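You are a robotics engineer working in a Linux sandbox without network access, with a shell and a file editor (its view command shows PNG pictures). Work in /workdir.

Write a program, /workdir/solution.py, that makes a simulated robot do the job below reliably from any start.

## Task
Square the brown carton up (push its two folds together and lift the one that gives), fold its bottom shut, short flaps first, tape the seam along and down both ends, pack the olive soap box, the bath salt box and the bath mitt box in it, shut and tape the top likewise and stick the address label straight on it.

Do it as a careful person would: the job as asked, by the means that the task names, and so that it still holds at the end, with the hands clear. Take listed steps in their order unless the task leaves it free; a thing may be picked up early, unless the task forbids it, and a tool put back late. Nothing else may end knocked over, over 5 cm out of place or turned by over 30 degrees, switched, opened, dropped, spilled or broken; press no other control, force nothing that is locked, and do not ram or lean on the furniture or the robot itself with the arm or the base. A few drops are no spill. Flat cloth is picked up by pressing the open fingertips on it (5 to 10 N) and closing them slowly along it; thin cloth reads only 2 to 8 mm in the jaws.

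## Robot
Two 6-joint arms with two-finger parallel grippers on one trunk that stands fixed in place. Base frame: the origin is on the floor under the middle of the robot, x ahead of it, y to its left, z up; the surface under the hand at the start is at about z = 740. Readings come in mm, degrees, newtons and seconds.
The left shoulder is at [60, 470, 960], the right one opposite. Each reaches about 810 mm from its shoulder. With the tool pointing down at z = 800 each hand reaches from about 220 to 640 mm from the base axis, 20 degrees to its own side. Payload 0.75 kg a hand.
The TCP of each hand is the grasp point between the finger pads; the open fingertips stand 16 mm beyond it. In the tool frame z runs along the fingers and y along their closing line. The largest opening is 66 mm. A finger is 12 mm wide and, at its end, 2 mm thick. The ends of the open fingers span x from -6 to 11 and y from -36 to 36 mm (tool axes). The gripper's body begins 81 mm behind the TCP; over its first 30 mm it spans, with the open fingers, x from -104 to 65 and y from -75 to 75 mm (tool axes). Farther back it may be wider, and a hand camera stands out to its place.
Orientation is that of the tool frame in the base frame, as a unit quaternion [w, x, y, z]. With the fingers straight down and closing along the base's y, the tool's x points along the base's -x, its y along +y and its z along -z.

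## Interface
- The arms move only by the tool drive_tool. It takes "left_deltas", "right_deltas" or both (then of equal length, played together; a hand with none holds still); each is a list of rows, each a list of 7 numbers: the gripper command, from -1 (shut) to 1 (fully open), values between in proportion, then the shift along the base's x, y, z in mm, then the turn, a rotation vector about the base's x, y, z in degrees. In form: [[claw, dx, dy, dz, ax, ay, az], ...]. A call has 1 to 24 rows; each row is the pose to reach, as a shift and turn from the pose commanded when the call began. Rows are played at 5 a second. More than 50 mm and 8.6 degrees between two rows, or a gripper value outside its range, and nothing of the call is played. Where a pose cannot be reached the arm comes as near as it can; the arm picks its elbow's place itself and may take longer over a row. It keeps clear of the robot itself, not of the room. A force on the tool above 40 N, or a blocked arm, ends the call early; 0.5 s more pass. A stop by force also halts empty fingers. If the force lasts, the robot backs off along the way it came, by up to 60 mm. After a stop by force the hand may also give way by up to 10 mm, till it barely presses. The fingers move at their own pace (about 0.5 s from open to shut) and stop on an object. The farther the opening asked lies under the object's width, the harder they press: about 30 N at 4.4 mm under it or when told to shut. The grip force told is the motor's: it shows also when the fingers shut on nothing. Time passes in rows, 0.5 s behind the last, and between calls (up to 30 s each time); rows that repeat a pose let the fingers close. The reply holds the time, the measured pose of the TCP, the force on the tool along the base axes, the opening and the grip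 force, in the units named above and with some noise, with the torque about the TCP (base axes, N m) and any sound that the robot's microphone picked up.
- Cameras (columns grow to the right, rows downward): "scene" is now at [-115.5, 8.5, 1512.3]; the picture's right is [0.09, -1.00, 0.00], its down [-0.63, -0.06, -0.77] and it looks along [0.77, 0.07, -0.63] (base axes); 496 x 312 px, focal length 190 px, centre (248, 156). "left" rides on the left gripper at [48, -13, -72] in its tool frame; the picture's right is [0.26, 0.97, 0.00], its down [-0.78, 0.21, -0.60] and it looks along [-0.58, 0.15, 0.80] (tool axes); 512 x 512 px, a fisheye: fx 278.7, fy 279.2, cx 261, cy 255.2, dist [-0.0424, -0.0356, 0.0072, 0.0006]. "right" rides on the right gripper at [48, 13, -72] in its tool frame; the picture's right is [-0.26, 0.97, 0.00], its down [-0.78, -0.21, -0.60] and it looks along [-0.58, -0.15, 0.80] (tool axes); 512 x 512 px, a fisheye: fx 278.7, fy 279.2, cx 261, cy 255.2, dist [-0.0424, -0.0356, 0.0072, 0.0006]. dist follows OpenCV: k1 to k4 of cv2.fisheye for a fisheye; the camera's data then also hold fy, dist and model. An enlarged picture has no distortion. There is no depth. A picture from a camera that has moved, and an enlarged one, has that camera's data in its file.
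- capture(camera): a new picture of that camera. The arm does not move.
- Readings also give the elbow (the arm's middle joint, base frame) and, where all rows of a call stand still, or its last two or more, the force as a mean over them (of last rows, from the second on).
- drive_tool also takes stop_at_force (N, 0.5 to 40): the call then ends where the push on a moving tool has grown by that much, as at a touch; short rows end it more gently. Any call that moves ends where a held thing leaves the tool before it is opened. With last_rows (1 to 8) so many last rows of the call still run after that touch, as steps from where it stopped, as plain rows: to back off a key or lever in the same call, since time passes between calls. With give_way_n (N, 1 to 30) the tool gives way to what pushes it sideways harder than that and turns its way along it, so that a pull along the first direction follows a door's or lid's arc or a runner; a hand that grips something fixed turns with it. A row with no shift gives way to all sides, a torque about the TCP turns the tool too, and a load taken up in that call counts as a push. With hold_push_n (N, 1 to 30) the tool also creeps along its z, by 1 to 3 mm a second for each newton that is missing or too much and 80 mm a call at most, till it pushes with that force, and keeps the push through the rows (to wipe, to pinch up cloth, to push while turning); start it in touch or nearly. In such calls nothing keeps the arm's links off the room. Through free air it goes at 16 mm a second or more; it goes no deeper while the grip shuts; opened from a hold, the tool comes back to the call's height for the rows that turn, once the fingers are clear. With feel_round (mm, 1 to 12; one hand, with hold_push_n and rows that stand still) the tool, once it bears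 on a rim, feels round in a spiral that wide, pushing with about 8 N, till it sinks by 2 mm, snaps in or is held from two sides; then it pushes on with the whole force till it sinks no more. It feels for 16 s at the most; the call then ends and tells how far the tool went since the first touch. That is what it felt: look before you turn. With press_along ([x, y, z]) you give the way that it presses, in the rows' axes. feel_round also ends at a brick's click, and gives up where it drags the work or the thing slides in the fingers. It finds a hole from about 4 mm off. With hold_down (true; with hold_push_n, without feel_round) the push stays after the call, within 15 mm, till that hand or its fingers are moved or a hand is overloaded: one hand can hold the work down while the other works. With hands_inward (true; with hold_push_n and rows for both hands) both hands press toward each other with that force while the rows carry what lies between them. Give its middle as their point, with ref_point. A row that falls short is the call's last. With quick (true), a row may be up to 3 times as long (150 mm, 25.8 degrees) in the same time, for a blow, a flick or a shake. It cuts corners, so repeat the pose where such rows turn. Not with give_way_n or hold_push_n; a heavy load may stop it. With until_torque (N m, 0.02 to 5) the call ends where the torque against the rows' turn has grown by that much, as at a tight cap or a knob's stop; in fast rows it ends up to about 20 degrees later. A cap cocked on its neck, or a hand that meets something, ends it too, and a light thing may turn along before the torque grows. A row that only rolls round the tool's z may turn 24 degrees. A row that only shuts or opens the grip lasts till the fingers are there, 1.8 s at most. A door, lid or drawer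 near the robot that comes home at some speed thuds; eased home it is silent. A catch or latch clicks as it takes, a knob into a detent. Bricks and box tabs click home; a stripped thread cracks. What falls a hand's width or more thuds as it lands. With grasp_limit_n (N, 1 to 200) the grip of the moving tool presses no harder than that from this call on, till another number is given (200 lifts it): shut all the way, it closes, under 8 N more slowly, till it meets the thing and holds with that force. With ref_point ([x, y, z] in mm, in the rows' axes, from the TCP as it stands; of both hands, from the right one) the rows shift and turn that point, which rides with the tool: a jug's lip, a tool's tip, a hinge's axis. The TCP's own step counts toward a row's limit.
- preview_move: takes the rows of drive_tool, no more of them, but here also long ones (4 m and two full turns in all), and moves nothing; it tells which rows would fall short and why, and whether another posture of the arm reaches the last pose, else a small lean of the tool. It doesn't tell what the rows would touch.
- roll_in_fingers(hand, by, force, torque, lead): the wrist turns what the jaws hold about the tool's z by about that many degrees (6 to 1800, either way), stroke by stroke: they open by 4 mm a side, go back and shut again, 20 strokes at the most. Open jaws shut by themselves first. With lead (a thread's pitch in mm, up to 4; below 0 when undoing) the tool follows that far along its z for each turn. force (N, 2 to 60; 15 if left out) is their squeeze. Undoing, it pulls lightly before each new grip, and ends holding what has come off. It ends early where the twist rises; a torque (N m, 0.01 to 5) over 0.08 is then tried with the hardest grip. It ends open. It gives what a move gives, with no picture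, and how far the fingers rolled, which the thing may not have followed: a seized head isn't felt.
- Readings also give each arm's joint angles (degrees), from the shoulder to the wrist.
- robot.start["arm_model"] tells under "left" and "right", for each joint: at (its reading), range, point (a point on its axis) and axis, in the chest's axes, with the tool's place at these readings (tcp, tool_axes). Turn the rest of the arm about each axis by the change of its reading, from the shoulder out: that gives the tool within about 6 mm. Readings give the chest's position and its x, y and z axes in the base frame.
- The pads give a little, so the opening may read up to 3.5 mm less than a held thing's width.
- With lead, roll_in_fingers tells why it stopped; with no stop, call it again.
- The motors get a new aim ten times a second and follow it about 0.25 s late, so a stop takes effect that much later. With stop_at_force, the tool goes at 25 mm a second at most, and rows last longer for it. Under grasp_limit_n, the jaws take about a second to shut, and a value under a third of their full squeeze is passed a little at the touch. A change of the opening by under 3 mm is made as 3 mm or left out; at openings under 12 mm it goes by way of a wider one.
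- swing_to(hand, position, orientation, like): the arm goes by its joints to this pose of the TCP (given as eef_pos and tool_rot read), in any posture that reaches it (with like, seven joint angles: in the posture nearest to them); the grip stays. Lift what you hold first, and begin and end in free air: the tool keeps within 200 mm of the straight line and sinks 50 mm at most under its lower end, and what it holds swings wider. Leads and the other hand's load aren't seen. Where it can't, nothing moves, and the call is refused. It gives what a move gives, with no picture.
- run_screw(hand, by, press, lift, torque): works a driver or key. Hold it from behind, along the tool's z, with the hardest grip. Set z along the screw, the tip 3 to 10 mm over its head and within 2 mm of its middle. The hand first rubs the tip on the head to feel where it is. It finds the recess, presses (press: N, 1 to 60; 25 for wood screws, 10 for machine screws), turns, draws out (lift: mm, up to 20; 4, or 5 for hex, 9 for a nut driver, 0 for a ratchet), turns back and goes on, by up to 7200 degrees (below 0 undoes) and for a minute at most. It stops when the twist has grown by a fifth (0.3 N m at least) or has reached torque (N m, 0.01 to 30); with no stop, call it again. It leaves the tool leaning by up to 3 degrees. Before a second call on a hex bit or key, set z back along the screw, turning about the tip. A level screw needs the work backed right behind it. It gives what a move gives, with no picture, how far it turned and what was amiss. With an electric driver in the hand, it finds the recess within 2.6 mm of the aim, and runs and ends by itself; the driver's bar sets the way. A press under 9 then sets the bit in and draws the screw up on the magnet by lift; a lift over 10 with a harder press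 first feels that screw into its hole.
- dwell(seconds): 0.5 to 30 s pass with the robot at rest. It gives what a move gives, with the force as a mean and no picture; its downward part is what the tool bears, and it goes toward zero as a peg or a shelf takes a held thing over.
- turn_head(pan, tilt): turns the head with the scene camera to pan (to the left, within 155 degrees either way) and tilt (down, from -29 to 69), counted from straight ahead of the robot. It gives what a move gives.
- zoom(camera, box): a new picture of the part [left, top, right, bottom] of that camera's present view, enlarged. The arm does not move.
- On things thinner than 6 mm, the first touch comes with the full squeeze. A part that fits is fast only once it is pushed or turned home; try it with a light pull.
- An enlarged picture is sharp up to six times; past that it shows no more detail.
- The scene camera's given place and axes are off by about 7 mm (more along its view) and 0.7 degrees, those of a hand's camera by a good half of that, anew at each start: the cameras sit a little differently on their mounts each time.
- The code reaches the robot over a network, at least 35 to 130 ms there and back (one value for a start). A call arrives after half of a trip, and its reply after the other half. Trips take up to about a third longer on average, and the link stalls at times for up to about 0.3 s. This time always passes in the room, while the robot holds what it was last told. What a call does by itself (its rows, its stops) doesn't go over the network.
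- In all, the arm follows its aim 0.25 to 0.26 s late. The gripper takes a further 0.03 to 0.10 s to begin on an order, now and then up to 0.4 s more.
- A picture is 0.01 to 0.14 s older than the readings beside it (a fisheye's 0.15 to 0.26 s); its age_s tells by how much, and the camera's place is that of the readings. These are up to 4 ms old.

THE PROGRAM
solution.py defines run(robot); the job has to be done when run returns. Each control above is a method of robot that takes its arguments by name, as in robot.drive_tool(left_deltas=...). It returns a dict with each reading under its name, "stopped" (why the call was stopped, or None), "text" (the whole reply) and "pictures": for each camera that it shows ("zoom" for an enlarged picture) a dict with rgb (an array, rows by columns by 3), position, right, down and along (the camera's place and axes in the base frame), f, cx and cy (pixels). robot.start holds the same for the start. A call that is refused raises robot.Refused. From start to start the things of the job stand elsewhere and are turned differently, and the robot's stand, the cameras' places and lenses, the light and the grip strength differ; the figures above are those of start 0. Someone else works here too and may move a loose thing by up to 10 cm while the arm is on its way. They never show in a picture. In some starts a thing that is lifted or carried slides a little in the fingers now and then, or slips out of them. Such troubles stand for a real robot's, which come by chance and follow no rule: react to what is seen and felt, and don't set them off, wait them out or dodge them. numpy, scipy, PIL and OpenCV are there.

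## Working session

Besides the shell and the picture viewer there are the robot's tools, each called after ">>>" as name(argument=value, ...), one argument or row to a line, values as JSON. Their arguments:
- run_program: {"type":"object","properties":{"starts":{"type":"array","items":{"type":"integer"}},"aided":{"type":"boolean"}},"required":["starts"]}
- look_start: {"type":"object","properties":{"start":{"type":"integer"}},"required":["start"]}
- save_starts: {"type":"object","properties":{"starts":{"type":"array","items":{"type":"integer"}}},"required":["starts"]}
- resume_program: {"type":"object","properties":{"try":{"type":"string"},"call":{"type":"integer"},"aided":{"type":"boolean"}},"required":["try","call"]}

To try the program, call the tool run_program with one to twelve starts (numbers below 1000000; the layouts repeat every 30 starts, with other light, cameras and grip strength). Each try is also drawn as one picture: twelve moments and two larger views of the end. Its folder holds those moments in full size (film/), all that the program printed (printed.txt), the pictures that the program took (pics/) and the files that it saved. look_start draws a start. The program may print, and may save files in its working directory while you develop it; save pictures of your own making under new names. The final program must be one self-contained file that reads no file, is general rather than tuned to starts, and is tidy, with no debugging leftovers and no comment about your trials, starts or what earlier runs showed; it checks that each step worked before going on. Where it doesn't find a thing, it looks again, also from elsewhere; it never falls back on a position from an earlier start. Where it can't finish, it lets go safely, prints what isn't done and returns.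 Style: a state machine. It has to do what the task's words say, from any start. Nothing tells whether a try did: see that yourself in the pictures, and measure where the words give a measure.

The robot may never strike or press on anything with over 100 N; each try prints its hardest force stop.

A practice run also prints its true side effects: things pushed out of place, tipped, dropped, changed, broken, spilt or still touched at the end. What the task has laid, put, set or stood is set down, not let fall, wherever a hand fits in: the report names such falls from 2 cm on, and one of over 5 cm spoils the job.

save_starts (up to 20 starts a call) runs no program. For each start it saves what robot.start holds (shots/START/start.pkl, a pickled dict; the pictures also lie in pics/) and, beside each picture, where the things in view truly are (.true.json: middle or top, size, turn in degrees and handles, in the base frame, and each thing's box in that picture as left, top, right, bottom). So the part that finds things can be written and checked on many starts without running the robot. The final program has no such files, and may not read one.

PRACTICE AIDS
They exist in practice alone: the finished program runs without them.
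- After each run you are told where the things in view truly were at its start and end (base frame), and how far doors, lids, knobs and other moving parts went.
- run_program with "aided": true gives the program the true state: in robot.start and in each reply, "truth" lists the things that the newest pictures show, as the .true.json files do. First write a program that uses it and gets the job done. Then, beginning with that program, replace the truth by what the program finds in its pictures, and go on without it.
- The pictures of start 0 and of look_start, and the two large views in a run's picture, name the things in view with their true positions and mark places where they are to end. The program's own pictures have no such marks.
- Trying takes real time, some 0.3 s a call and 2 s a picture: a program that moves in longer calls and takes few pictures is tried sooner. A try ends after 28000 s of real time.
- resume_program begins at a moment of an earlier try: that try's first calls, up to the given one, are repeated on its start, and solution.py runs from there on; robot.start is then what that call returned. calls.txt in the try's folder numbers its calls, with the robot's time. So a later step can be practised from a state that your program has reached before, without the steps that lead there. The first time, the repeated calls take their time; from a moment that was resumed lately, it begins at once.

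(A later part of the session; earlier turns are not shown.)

View /workdir/v/a.png

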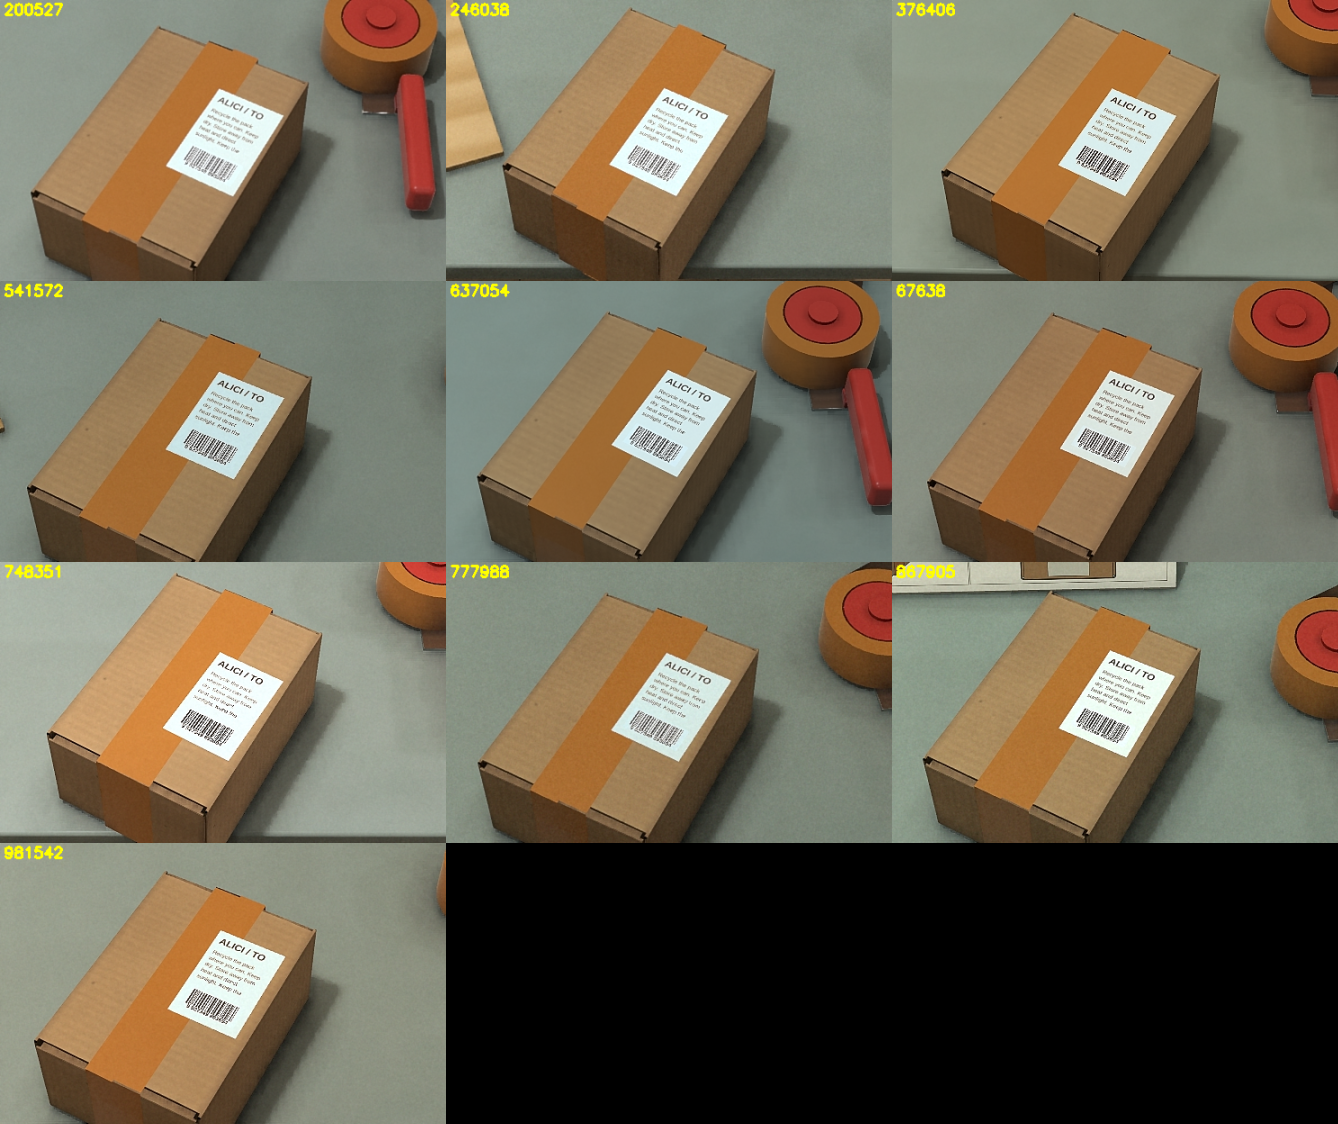

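View /workdir/runs/113_start748351/film.png

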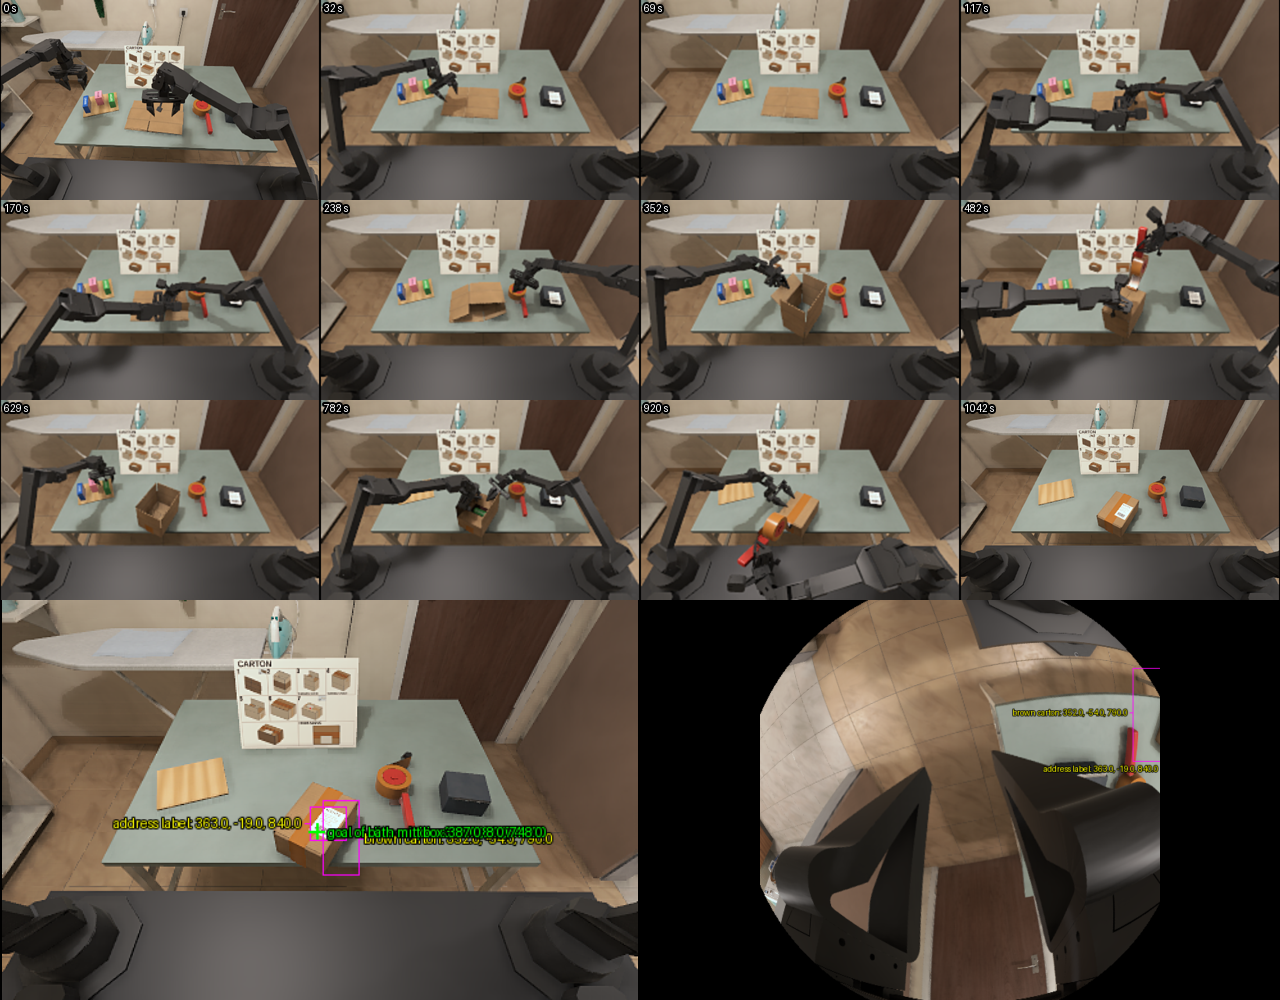

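```bash
cd /workdir && head -5 runs/113_start748351/calls.txt | cut -c1-250; grep -n -i -E "force|stop" runs/113_start748351/calls.txt | cut -c1-200 | head -20; echo; ls v | head -80
```

```text
1 1.8 s swing_to
2 4.7 s swing_to
3 5.9 s turn_head
4 6.0 s capture
5 8.1 s swing_to

a.png
b.png
solution_084.py
solution_097.py
solution_101.py
solution_105.py
solution_109.py
solution_113.py
src_101
src_105
src_109
src_113
```

```bash
cd /workdir && sed -n 1,530p solution.py
```

```text
"""Squares a flat carton, tapes its bottom, packs three boxes, tapes its top and labels it.

Millimetres, degrees and newtons throughout, in the robot's base frame.
"""
import itertools
import math
import re
from collections import Counter
from contextlib import suppress
from dataclasses import dataclass, field, replace
from functools import cached_property

import cv2
import numpy as np
from scipy.optimize import least_squares
from scipy.spatial.transform import Rotation

# ---------------------------------------------------------------- geometry

EX, EY, EZ = np.eye(3)
LEFT, RIGHT = "left", "right"


class Trouble(Exception):
    """A step cannot be done as things stand."""


def vec(*values):
    return np.array(values, float)


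def norm(v):
    return float(np.linalg.norm(v))


def unit(v):
    return np.asarray(v, float) / norm(v)


def sin(angle):
    return math.sin(math.radians(angle))


def cos(angle):
    return math.cos(math.radians(angle))


def heading(angle):
    return vec(cos(angle), sin(angle), 0)


def bearing(v):
    return math.degrees(math.atan2(v[1], v[0]))


def wrap(angle, period=360.0):
    return (angle + period / 2) % period - period / 2


def turn_by(rotvec):
    return Rotation.from_rotvec(rotvec, degrees=True).as_matrix()


def turn(axis, angle):
    return turn_by(unit(axis) * angle)


def turn_between(start, end):
    return Rotation.from_matrix(end @ start.T).as_rotvec(degrees=True)


def tool(azimuth, tilt, roll=0.0):
    """Fingers down, their tips swung out by tilt toward azimuth, rolled about themselves."""
    return turn(EZ, azimuth) @ turn(EY, 180 - tilt) @ turn(EZ, roll)


def tool_along(fingers, closing):
    z = unit(fingers)
    y = unit(closing - z * (z @ closing))
    return np.column_stack([np.cross(y, z), y, z])


def tool_leaning(direction, lean, sideways=0.0, closing=None):
    """Fingers down, their tips swung by lean along direction and by sideways to the left of it."""
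    left = np.cross(EZ, direction)
    fingers = (sin(lean) * direction - cos(lean) * EZ) * cos(sideways) + sin(sideways) * left
    return tool_along(fingers, direction * cos(lean) + EZ * sin(lean) if closing is None else closing)


def rolled(rot, angle):
    return rot @ turn(EZ, angle)


def wrench(force, lever=(0, 0, 0)):
    return np.concatenate([force, np.cross(lever, force)])


# ---------------------------------------------------------------- arms

TABLE = 740.0
TIP = 16.0
OPENING = 66.0
SHUT, OPEN = -1.0, 1.0
UPPER_ARM, FOREARM, ELBOW_OFFSET = 305.9, 300.0, 11.31
PAD_MIDDLE = vec(3.3, 0, 0)
HAND = vec(0, 0, 199.7) + PAD_MIDDLE
JOINT_LOW, JOINT_HIGH = vec(-175, -102, 14, -172, -103, -172), vec(175, 69, 176, 172, 124, 172)
JOINT_STIFFNESS = vec(55, 265, 227, 25, 110, 10) * math.radians(1) * 1000
JOINT_STEP = vec(7, 7, 10, 14, 10, 16)
EASY_BEND, LEAST_BEND = 54.0, 36.0
MAX_ROWS = 24
NO_LOAD = np.zeros(6)
TRUNK_EDGE_X, TRUNK_EDGE_Z = 167.0, 825.0
HAND_BALLS = np.array([(0, 40, -72, 55), (0, -40, -72, 55), (-91, 0, -108, 39), (0, 0, -152, 58), (0, 0, -195, 44)])
HAND_CORNERS = np.array([(x, side * y, z) for x, y in ((-104, 22), (-28, 66), (28, 66), (65, 26))
                         for side in (-1, 1) for z in (-81, -100, -120)])


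def hand_balls(aim):
    return aim.pos + (HAND_BALLS[:, :3] - PAD_MIDDLE) @ aim.rot.T


def trunk_gap(aim):
    beyond = np.maximum(hand_balls(aim)[:, [0, 2]] - (TRUNK_EDGE_X, TRUNK_EDGE_Z), 0)
    return np.min(np.hypot(*beyond.T) - HAND_BALLS[:, 3])


def hand_gap(one, other):
    distances = np.linalg.norm(hand_balls(one)[:, None] - hand_balls(other), axis=2)
    return np.min(distances - HAND_BALLS[:, 3:] - HAND_BALLS[:, 3])


def jaws(width):
    return float(np.clip(2 * width / OPENING - 1, SHUT, OPEN))


@dataclass
class Aim:
    """A waypoint: TCP pose, grip and the wrench that the hand exerts. None keeps the last value."""
    pos: np.ndarray = None
    rot: np.ndarray = None
    grip: float = None
    load: np.ndarray = None

    def after(self, last):
        pairs = zip(vars(self).values(), vars(last).values())
        return Aim(*(old if new is None else new for new, old in pairs))

    def toward(self, other, share):
        return Aim(self.pos + share * (other.pos - self.pos),
                   turn_by(share * turn_between(self.rot, other.rot)) @ self.rot,
                   other.grip, self.load + share * (other.load - self.load))


def filled_in(aims, last):
    """The aims, with more between those that lie far apart."""
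    for i, aim in enumerate(aims):
        aim = aim.after(last)
        count = math.ceil(max(norm(aim.pos - last.pos) / 50, norm(turn_between(last.rot, aim.rot)) / 15)) if i else 1
        yield from (last.toward(aim, j / count) for j in range(1, count))
        yield (last := aim)


def tip_at(point, rot, force=(0, 0, 0), grip=None):
    """Aim that puts the fingertips at point, where they exert force."""
    lever = TIP * rot[:, 2]
    return Aim(point - lever, rot, grip, wrench(np.asarray(force, float), lever))


class Arm:
    """Kinematics of one arm, and the commands that make up for its sag, friction and softness.

    Poses and joint angles are the true ones, which lie by offset off those that the robot reads.
    """

    def __init__(self, side):
        self.side = side
        self.sign = 1 if side == RIGHT else -1
        self.shoulder = vec(60, -470 * self.sign, 960)
        self.pos = self.rot = self.joints = self.width = self.reading = None
        self.aim = self.planned = self.commanded = self.sent = None
        self.offset, self.drag, self.trim = np.zeros((3, 6))
        self.trunk_due = 6.0

    def read(self, reply):
        w, x, y, z = reply[self.side + "_tool_rot"]
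        self.reading = (np.array(reply[self.side + "_eef_pos"], float), Rotation.from_quat([x, y, z, w]).as_matrix(),
                        np.delete(np.array(reply[self.side + "_joint angles"], float), 2))
        self.width = reply[self.side + "_width"]
        self.pos, self.rot, self.joints = self.true_state(self.reading, self.offset)

    def true_state(self, reading, offset):
        pos, rot, q = reading
        (read_pos, read_rot), (true_pos, true_rot) = self.chain(q)[:2], self.chain(q + offset)[:2]
        return pos + rot @ PAD_MIDDLE + true_pos - read_pos, true_rot @ read_rot.T @ rot, q + offset

    def as_read(self, q):
        return Aim(*self.chain(q - self.offset)[:2])

    def as_sent(self, q):
        read = self.as_read(q)
        return read.pos - read.rot @ PAD_MIDDLE, read.rot

    def nearest_press(self, rot, force):
        """Least x at which the trunk lets the fingertips come down on the table and press there."""
        return next((x for x in range(340, 380, 3)
                     if self.least_bend([tip_at(vec(x - 24, -20, TABLE + 22), rot), tip_at(vec(x, -20, TABLE), rot, -force * EZ)])), 380)

    def adopt_reading(self, grip):
        self.aim = Aim(self.pos, self.rot, grip, NO_LOAD)
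        self.planned = self.commanded = self.joints
        self.sent = self.reading[:2]

    def set_offset(self, offset):
        change, self.offset = offset - self.offset, offset
        self.planned, self.commanded = self.planned + change, self.commanded + change
        self.aim = Aim(*self.chain(self.planned)[:2]).after(self.aim)
        self.pos, self.rot, self.joints = self.true_state(self.reading, offset)

    @property
    def tip(self):
        return self.pos + TIP * self.rot[:, 2]

    @property
    def lag(self):
        return self.aim.pos - self.pos

    def chain(self, q):
        """TCP position and rotation, and each joint's axis and a point on it."""
        base = turn(EZ, self.sign * q[0])
        out, across = base[:, 0], base[:, 1]
        rise, pitch = 90 - ELBOW_OFFSET - q[1], 90 - q[1] - q[2]
        elbow = self.shoulder + UPPER_ARM * (out * cos(rise) + EZ * sin(rise))
        forearm = base @ turn(EY, -pitch) @ turn(EX, self.sign * q[3])
        wrist = elbow + FOREARM * forearm[:, 0]
        rot = forearm @ turn(EY, q[4] + 90) @ turn(EZ, self.sign * q[5])
        axes = np.array([self.sign * EZ, across, across, self.sign * forearm[:, 0], forearm[:, 1],
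                         self.sign * rot[:, 2]])
        points = np.array([self.shoulder, self.shoulder, elbow, wrist, wrist, wrist])
        return wrist + rot @ HAND, rot, axes, points

    def solve(self, pos, rot, near=None, flex_sign=1):
        """Joint angles for a pose, or None; the wrist is bent as it is in near, or else by flex_sign."""
        reach = pos - rot @ HAND - self.shoulder
        span = norm(reach)
        if not 60 < span < UPPER_ARM + FOREARM - 1:
            return None
        lift = math.acos((UPPER_ARM ** 2 + span ** 2 - FOREARM ** 2) / (2 * UPPER_ARM * span))
        bend = math.acos((UPPER_ARM ** 2 + FOREARM ** 2 - span ** 2) / (2 * UPPER_ARM * FOREARM))
        rise = math.degrees(math.asin(reach[2] / span) + lift)
        pitch = rise - 180 + math.degrees(bend)
        local = (turn(EZ, bearing(reach)) @ turn(EY, -pitch)).T @ rot
        options = []
        for side in (flex_sign, -flex_sign):
            flex = side * math.degrees(math.acos(np.clip(local[0, 2], -1, 1)))
            twist = math.degrees(math.atan2(side * local[1, 2], -side * local[2, 2]))
            roll = bearing(((turn(EX, twist) @ turn(EY, flex + 90)).T @ local)[:, 0])
            options.append(vec(self.sign * bearing(reach), 90 - ELBOW_OFFSET - rise,
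                               rise + ELBOW_OFFSET - pitch, self.sign * twist, flex, self.sign * roll))
        q = options[0] if near is None else min(options, key=lambda o: abs(wrap(o[3] - near[3])))
        return q if np.all((JOINT_LOW < q - self.offset) & (q - self.offset < JOINT_HIGH)) else None

    def bend(self, aim):
        q = self.solve(aim.pos, aim.rot, self.planned)
        return 0.0 if q is None else q[2]

    def least_bend(self, aims, flex_sign=1, beside=None):
        """How far the elbow stays bent along aims; 0 if they cannot be followed, or not beside (other arm, its joint angles).

        The robot keeps its hands off itself by its readings, so there has to be room by these as well as in truth.
        """
        others = [(Aim(*beside[0].chain(beside[1])[:2]), beside[0].as_read(beside[1]))] if beside else []
        near, least = None, 180.0
        for aim in filled_in(aims, self.aim):
            q = self.solve(aim.pos, aim.rot, near, flex_sign)
            if q is None or (near is not None and (np.abs(q - near).max() > 60 or q[4] * near[4] < 0)):
                return 0.0
            read, angles = self.as_read(q), q - self.offset
            if min(abs(q[4]), abs(angles[4])) < 7 or max(abs(angles[[3, 5]])) > 167:
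                return 0.0
            if min(trunk_gap(aim) + 4, trunk_gap(self.as_read(q + self.yielding(q, aim.load)))) < self.trunk_due or any(
                    min(hand_gap(aim, other) + 8, hand_gap(read, other_read)) < 4 for other, other_read in others):
                return 0.0
            near, least = q, min(least, q[2])
        return least

    def joint_line(self, q):
        """Aims along the joints' straight way to q; None if that straightens the wrist, dips or nears the trunk."""
        line = [Aim(*self.chain(joints)[:2]) for joints in np.linspace(self.joints, q, math.ceil(np.abs(q - self.joints).max() / 8) + 2)]
        lowest = min(line[0].pos[2], line[-1].pos[2]) - 25
        if q[4] * self.joints[4] > 0 and all(aim.pos[2] > lowest and trunk_gap(aim) > 15 for aim in line[1:-1]):
            return line[1:]

    def halfway(self, aim, q):
        """A high pose on the way to aim, with the wrist turned half the way to q, and its joint angles; or None."""
        middle = (self.joints + q) / 2
        pos, rot = self.chain(middle)[:2]
        height = max(self.pos[2], aim.pos[2], pos[2]) + 30
        for spot in ((self.pos + aim.pos) / 2 + 30 * EX, pos):
            via = replace(aim, pos=np.append(spot[:2], height), rot=rot)
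            if (joints := self.solve(via.pos, rot, middle)) is not None:
                return via, joints

    def yielding(self, q, load):
        """How far the joints give under a load."""
        pos, _, axes, points = self.chain(q)
        return (np.cross(axes, pos - points) @ load[:3] + axes @ load[3:]) / JOINT_STIFFNESS

    def sag_and_friction(self, q):
        _, rot, axes, _ = self.chain(q)
        z, x = axes @ np.cross(EZ, rot[:, 2]), axes @ np.cross(EZ, rot[:, 0])
        upper, fore = sin(q[1] + ELBOW_OFFSET), sin(q[1] + q[2])
        sag = vec(0, 0.948 * upper + 0.78 * fore + 0.132 * z[2] - 0.168, 0.228 * fore + 0.138 * z[2] + 0.168,
                  0.468 * z[3] - 0.048 * x[3] - 0.03, 0.14 * z[4] - 0.077 * x[4] - 0.017, -0.17 * x[5] - 0.02)
        friction = vec(0.13, 0.216 + 0.519 * abs(sag[1]), 0.42, 0.15 + 0.19 * abs(sag[3]), 0.23, 0.14)
        return sag, 0.9 * friction

    def advance(self, aim, q=None):
        """Take aim as the next one, and return the joint angles to command for it."""
        q = self.solve(aim.pos, aim.rot, self.planned) if q is None else q
        if q is None:
            raise Trouble(f"the {self.side} arm cannot reach {np.round(aim.pos)}")
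        loaded = q + self.yielding(q, aim.load)
        travel = loaded - self.planned - self.yielding(self.planned, self.aim.load)
        self.drag = np.clip(self.drag + travel / 0.08, -1, 1)
        self.aim, self.planned = aim, q
        sag, friction = self.sag_and_friction(q)
        return loaded - sag + friction * self.drag + self.trim

    def is_one_row(self, start, end):
        start, end = self.as_read(start), self.as_read(end)
        return norm(end.pos - start.pos) < 45 and norm(turn_between(start.rot, end.rot)) < 7.8

    def deltas(self, rows):
        """Rows of joint angles and grip, in the form that drive_tool takes."""
        (pos, rot), poses = self.sent, [self.as_sent(row[:6]) for row in rows]
        return [[float(row[6]), *(p - pos).tolist(), *turn_between(rot, r).tolist()] for row, (p, r) in zip(rows, poses)]

    def correct(self):
        """Learn from where the joints have come to rest."""
        q = self.solve(self.pos, self.rot, self.planned)
        error = self.planned - (self.joints if q is None else q)
        for j in np.flatnonzero(np.abs(error) > 0.05):
            if error[j] * self.drag[j] > 0 and abs(self.drag[j]) > 0.5:
                self.trim[j] += np.clip(error[j], -1.5, 1.5)
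            else:
                self.drag[j] = 0.8 * np.sign(error[j])


def sample(track, time):
    index = min(max(math.ceil(time - 1e-9), 1), len(track) - 1)
    share = np.clip(index - time, 0, 1)
    return np.append(track[index, :6] + share * (track[index - 1, :6] - track[index, :6]), track[index, 6])


def eased(tracks, start, end, care):
    """Times along the arms' tracks for one call. A straight elbow that starts abruptly reads as a blow."""
    times = [start, start]
    while times[-1] < end and len(times) < MAX_ROWS + 2:
        rate = 1 / care
        for arm, track in tracks.items():
            before, here, ahead = (sample(track, t)[:6] for t in (times[-2], times[-1], times[-1] + 1))
            step = np.abs(ahead - here) + 1e-9
            speed = max((here[2] - before[2]) * np.sign(ahead[2] - here[2]), 0)
            top_speed = np.interp(here[2], (45, 60, 75, 100), (1.2, 2.4, 4.5, 10)) / care
            rate = min(rate, min(speed + top_speed / 2, top_speed) / step[2], np.min(JOINT_STEP / step))
        while not all(arm.is_one_row(*(sample(track, t)[:6] for t in (times[-1], times[-1] + rate))) for arm, track in tracks.items()):
            rate *= 0.7
        times.append(min(times[-1] + rate, end))
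    return times[2:]


class Rig:
    """Both arms of the robot."""

    def __init__(self, robot):
        self.robot = robot
        self.left, self.right = Arm(LEFT), Arm(RIGHT)
        self.heard = Counter()
        self.read(robot.start)
        for arm in self.arms:
            arm.adopt_reading(jaws(arm.width))

    @property
    def arms(self):
        return self.left, self.right

    def read(self, reply):
        for arm in self.arms:
            arm.read(reply)
        self.heard.update(re.findall(r"\b(?:rip|snap)\b", reply["text"]))
        return reply

    def wait(self, seconds):
        parts = math.ceil(seconds / 30)
        for _ in range(parts):
            self.read(self.robot.dwell(seconds=seconds / parts))

    def swing(self, arm, aim, flex_sign=1):
        """Through free air, by the joints."""
        aim = replace(aim.after(arm.aim), grip=arm.aim.grip)
        q = arm.solve(aim.pos, aim.rot, flex_sign=flex_sign)
        if q is None:
            raise Trouble(f"the {arm.side} arm cannot reach {np.round(aim.pos)}")
        self.swing_joints(arm, aim, q)

    def swing_joints(self, arm, aim, q, splits=2):
        """A swing for which the robot finds no way is driven row by row if it stays high, or else made in two halves."""
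        arm.trim = np.zeros(6)
        arm.commanded = arm.advance(aim, q)
        arm.sent = pos, rot = arm.as_sent(arm.commanded)
        x, y, z, w = Rotation.from_matrix(rot).as_quat().tolist()
        try:
            stopped = self.read(self.robot.swing_to(hand=arm.side, position=pos.tolist(), orientation=[w, x, y, z],
                                                    like=np.insert(q - arm.offset, 2, 0).tolist()))["stopped"]
        except self.robot.Refused as refusal:
            stopped = str(refusal)
            arm.adopt_reading(aim.grip)
            if line := arm.joint_line(q):
                return self.go(arm, *line, aim, swivel=7)
            if splits and (halfway := arm.halfway(aim, q)):
                self.swing_joints(arm, *halfway, splits - 1)
                return self.swing_joints(arm, aim, q, splits - 1)
        if stopped:
            self.give_up(stopped)

    def move(self, routes, step=28.0, swivel=6.0, pause=0, **options):
        """Drive the arms along their waypoints together, in rows of at most step and swivel."""
        routes = {arm: route if isinstance(route, list) else [route] for arm, route in routes.items()}
        before = [(arm, arm.aim, arm.planned, arm.drag) for arm in routes]
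        try:
            rows = self.rows_along(routes, step, swivel)
        except Trouble:
            for arm, *state in before:
                arm.aim, arm.planned, arm.drag = state
            raise
        self.play({arm: poses + poses[-1:] * pause for arm, poses in rows.items()}, options)

    @staticmethod
    def rows_along(routes, step, swivel):
        rows = {arm: [] for arm in routes}
        for i in range(max(map(len, routes.values()))):
            legs = {arm: (arm.aim, route[min(i, len(route) - 1)].after(arm.aim)) for arm, route in routes.items()}
            count = max(max(norm(b.pos - a.pos) / step, norm(turn_between(a.rot, b.rot)) / swivel,
                            norm(b.load[:3] - a.load[:3]) / 4, 1) for a, b in legs.values())
            count = math.ceil(count - 1e-6)
            for arm, (a, b) in legs.items():
                for j in range(count):
                    rows[arm].append(np.append(arm.advance(a.toward(b, (j + 1) / count)), b.grip))
        return rows

    def play(self, rows, options, care=1):
        """Send rows of joint angles and grip. After a stop by force, go on more gently, twice at most."""
        tracks = {arm: np.array([np.append(arm.commanded, track[0][6]), *track]) for arm, track in rows.items()}
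        end, now = len(next(iter(rows.values()))), 0.0
        while now < end:
            times = eased(tracks, now, end, care)
            deltas = {arm.side + "_deltas": arm.deltas([sample(track, t) for t in times]) for arm, track in tracks.items()}
            reply = self.read(self.robot.drive_tool(**deltas, **options))
            forced = re.search(r"row (\d+).*the force on the tool passed", reply["stopped"] or "")
            if forced and care < 4:
                return self.play(self.remainder(tracks, max(int(times[int(forced[1]) - 1]) - 2, 0)), options, 2 * care)
            for arm in tracks:
                arm.trunk_due += 3 * bool(re.search(arm.side + " hand out of reach.*body", reply["text"]))
            askew = re.search(r"row (\d+): [^;]*; short by [0-2]\.\d mm and [0-5]\.\d degrees", reply["text"])
            if reply["stopped"] or ("out of reach" in reply["text"] and not askew):
                self.give_up(reply["stopped"] or "out of reach")
            now = times[int(askew[1]) - 1 if askew else -1]
            for arm, track in tracks.items():
                arm.commanded = sample(track, now)[:6]
                arm.sent = arm.as_sent(arm.commanded)

    def remainder(self, tracks, first):
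        """Rows that lead both arms from where they were stopped back onto their tracks."""
        count, rows = len(next(iter(tracks.values()))) - first, {}
        for arm in self.arms:
            rest = tracks[arm][first:] if arm in tracks else np.tile(np.append(arm.commanded, arm.aim.grip), (count, 1))
            rows[arm] = [*np.linspace(np.append(arm.joints, rest[0, 6]), rest[0], 4)[1:-1], *rest]
            arm.commanded, arm.sent = arm.joints, arm.reading[:2]
        return rows

    def give_up(self, reason):
        for arm in self.arms:
            arm.adopt_reading(arm.aim.grip)
        raise Trouble(f"a move was stopped ({reason})")

    def go(self, arm, *route, **options):
        self.move({arm: list(route)}, **options)

    def shift(self, arm, offset, **options):
        self.go(arm, Aim(arm.aim.pos + offset), **options)

    def grip(self, arm, grip, **options):
        self.go(arm, Aim(grip=grip), pause=4, **options)

    def settle(self, *arms, tolerance=1.0):
        for rounds in range(4):
            astray = [arm for arm in arms if norm(arm.lag) > tolerance]
            if not astray:
                return
            for arm in astray:
                if norm(arm.lag) < 14:
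                    arm.correct()
                elif rounds:
                    self.give_up("something is in the way")
            self.move({arm: Aim() for arm in astray})

    def lower(self, arms, most, step=3.0):
        """Sink till the hands, or what they hold, are borne; tells whether it came to that."""
        for _ in range(math.ceil(most / step)):
            before = [arm.pos[2] for arm in arms]
            self.move({arm: Aim(arm.aim.pos - step * EZ) for arm in arms}, pause=1)
            if any(z - arm.pos[2] < 0.35 * step and arm.lag[2] < -3.5 for z, arm in zip(before, arms)):
                return True
        return False

    def press(self, arm, force):
        """Push with the fingertips from where they are."""
        self.go(arm, tip_at(arm.pos + TIP * arm.aim.rot[:, 2], arm.aim.rot, force))

    def relax(self, *arms):
        self.move({arm: Aim(load=NO_LOAD) for arm in arms})


# ---------------------------------------------------------------- the things

LENGTH, WIDTH, HEIGHT, FLAP, CARD = 200.0, 140.0, 96.0, 70.0, 3.5
SEAM = LENGTH + 2 * CARD
FRONT, RIGHT_WALL, BACK, LEFT_WALL = range(4)
BOTTOM, TOP = -1, 1
```

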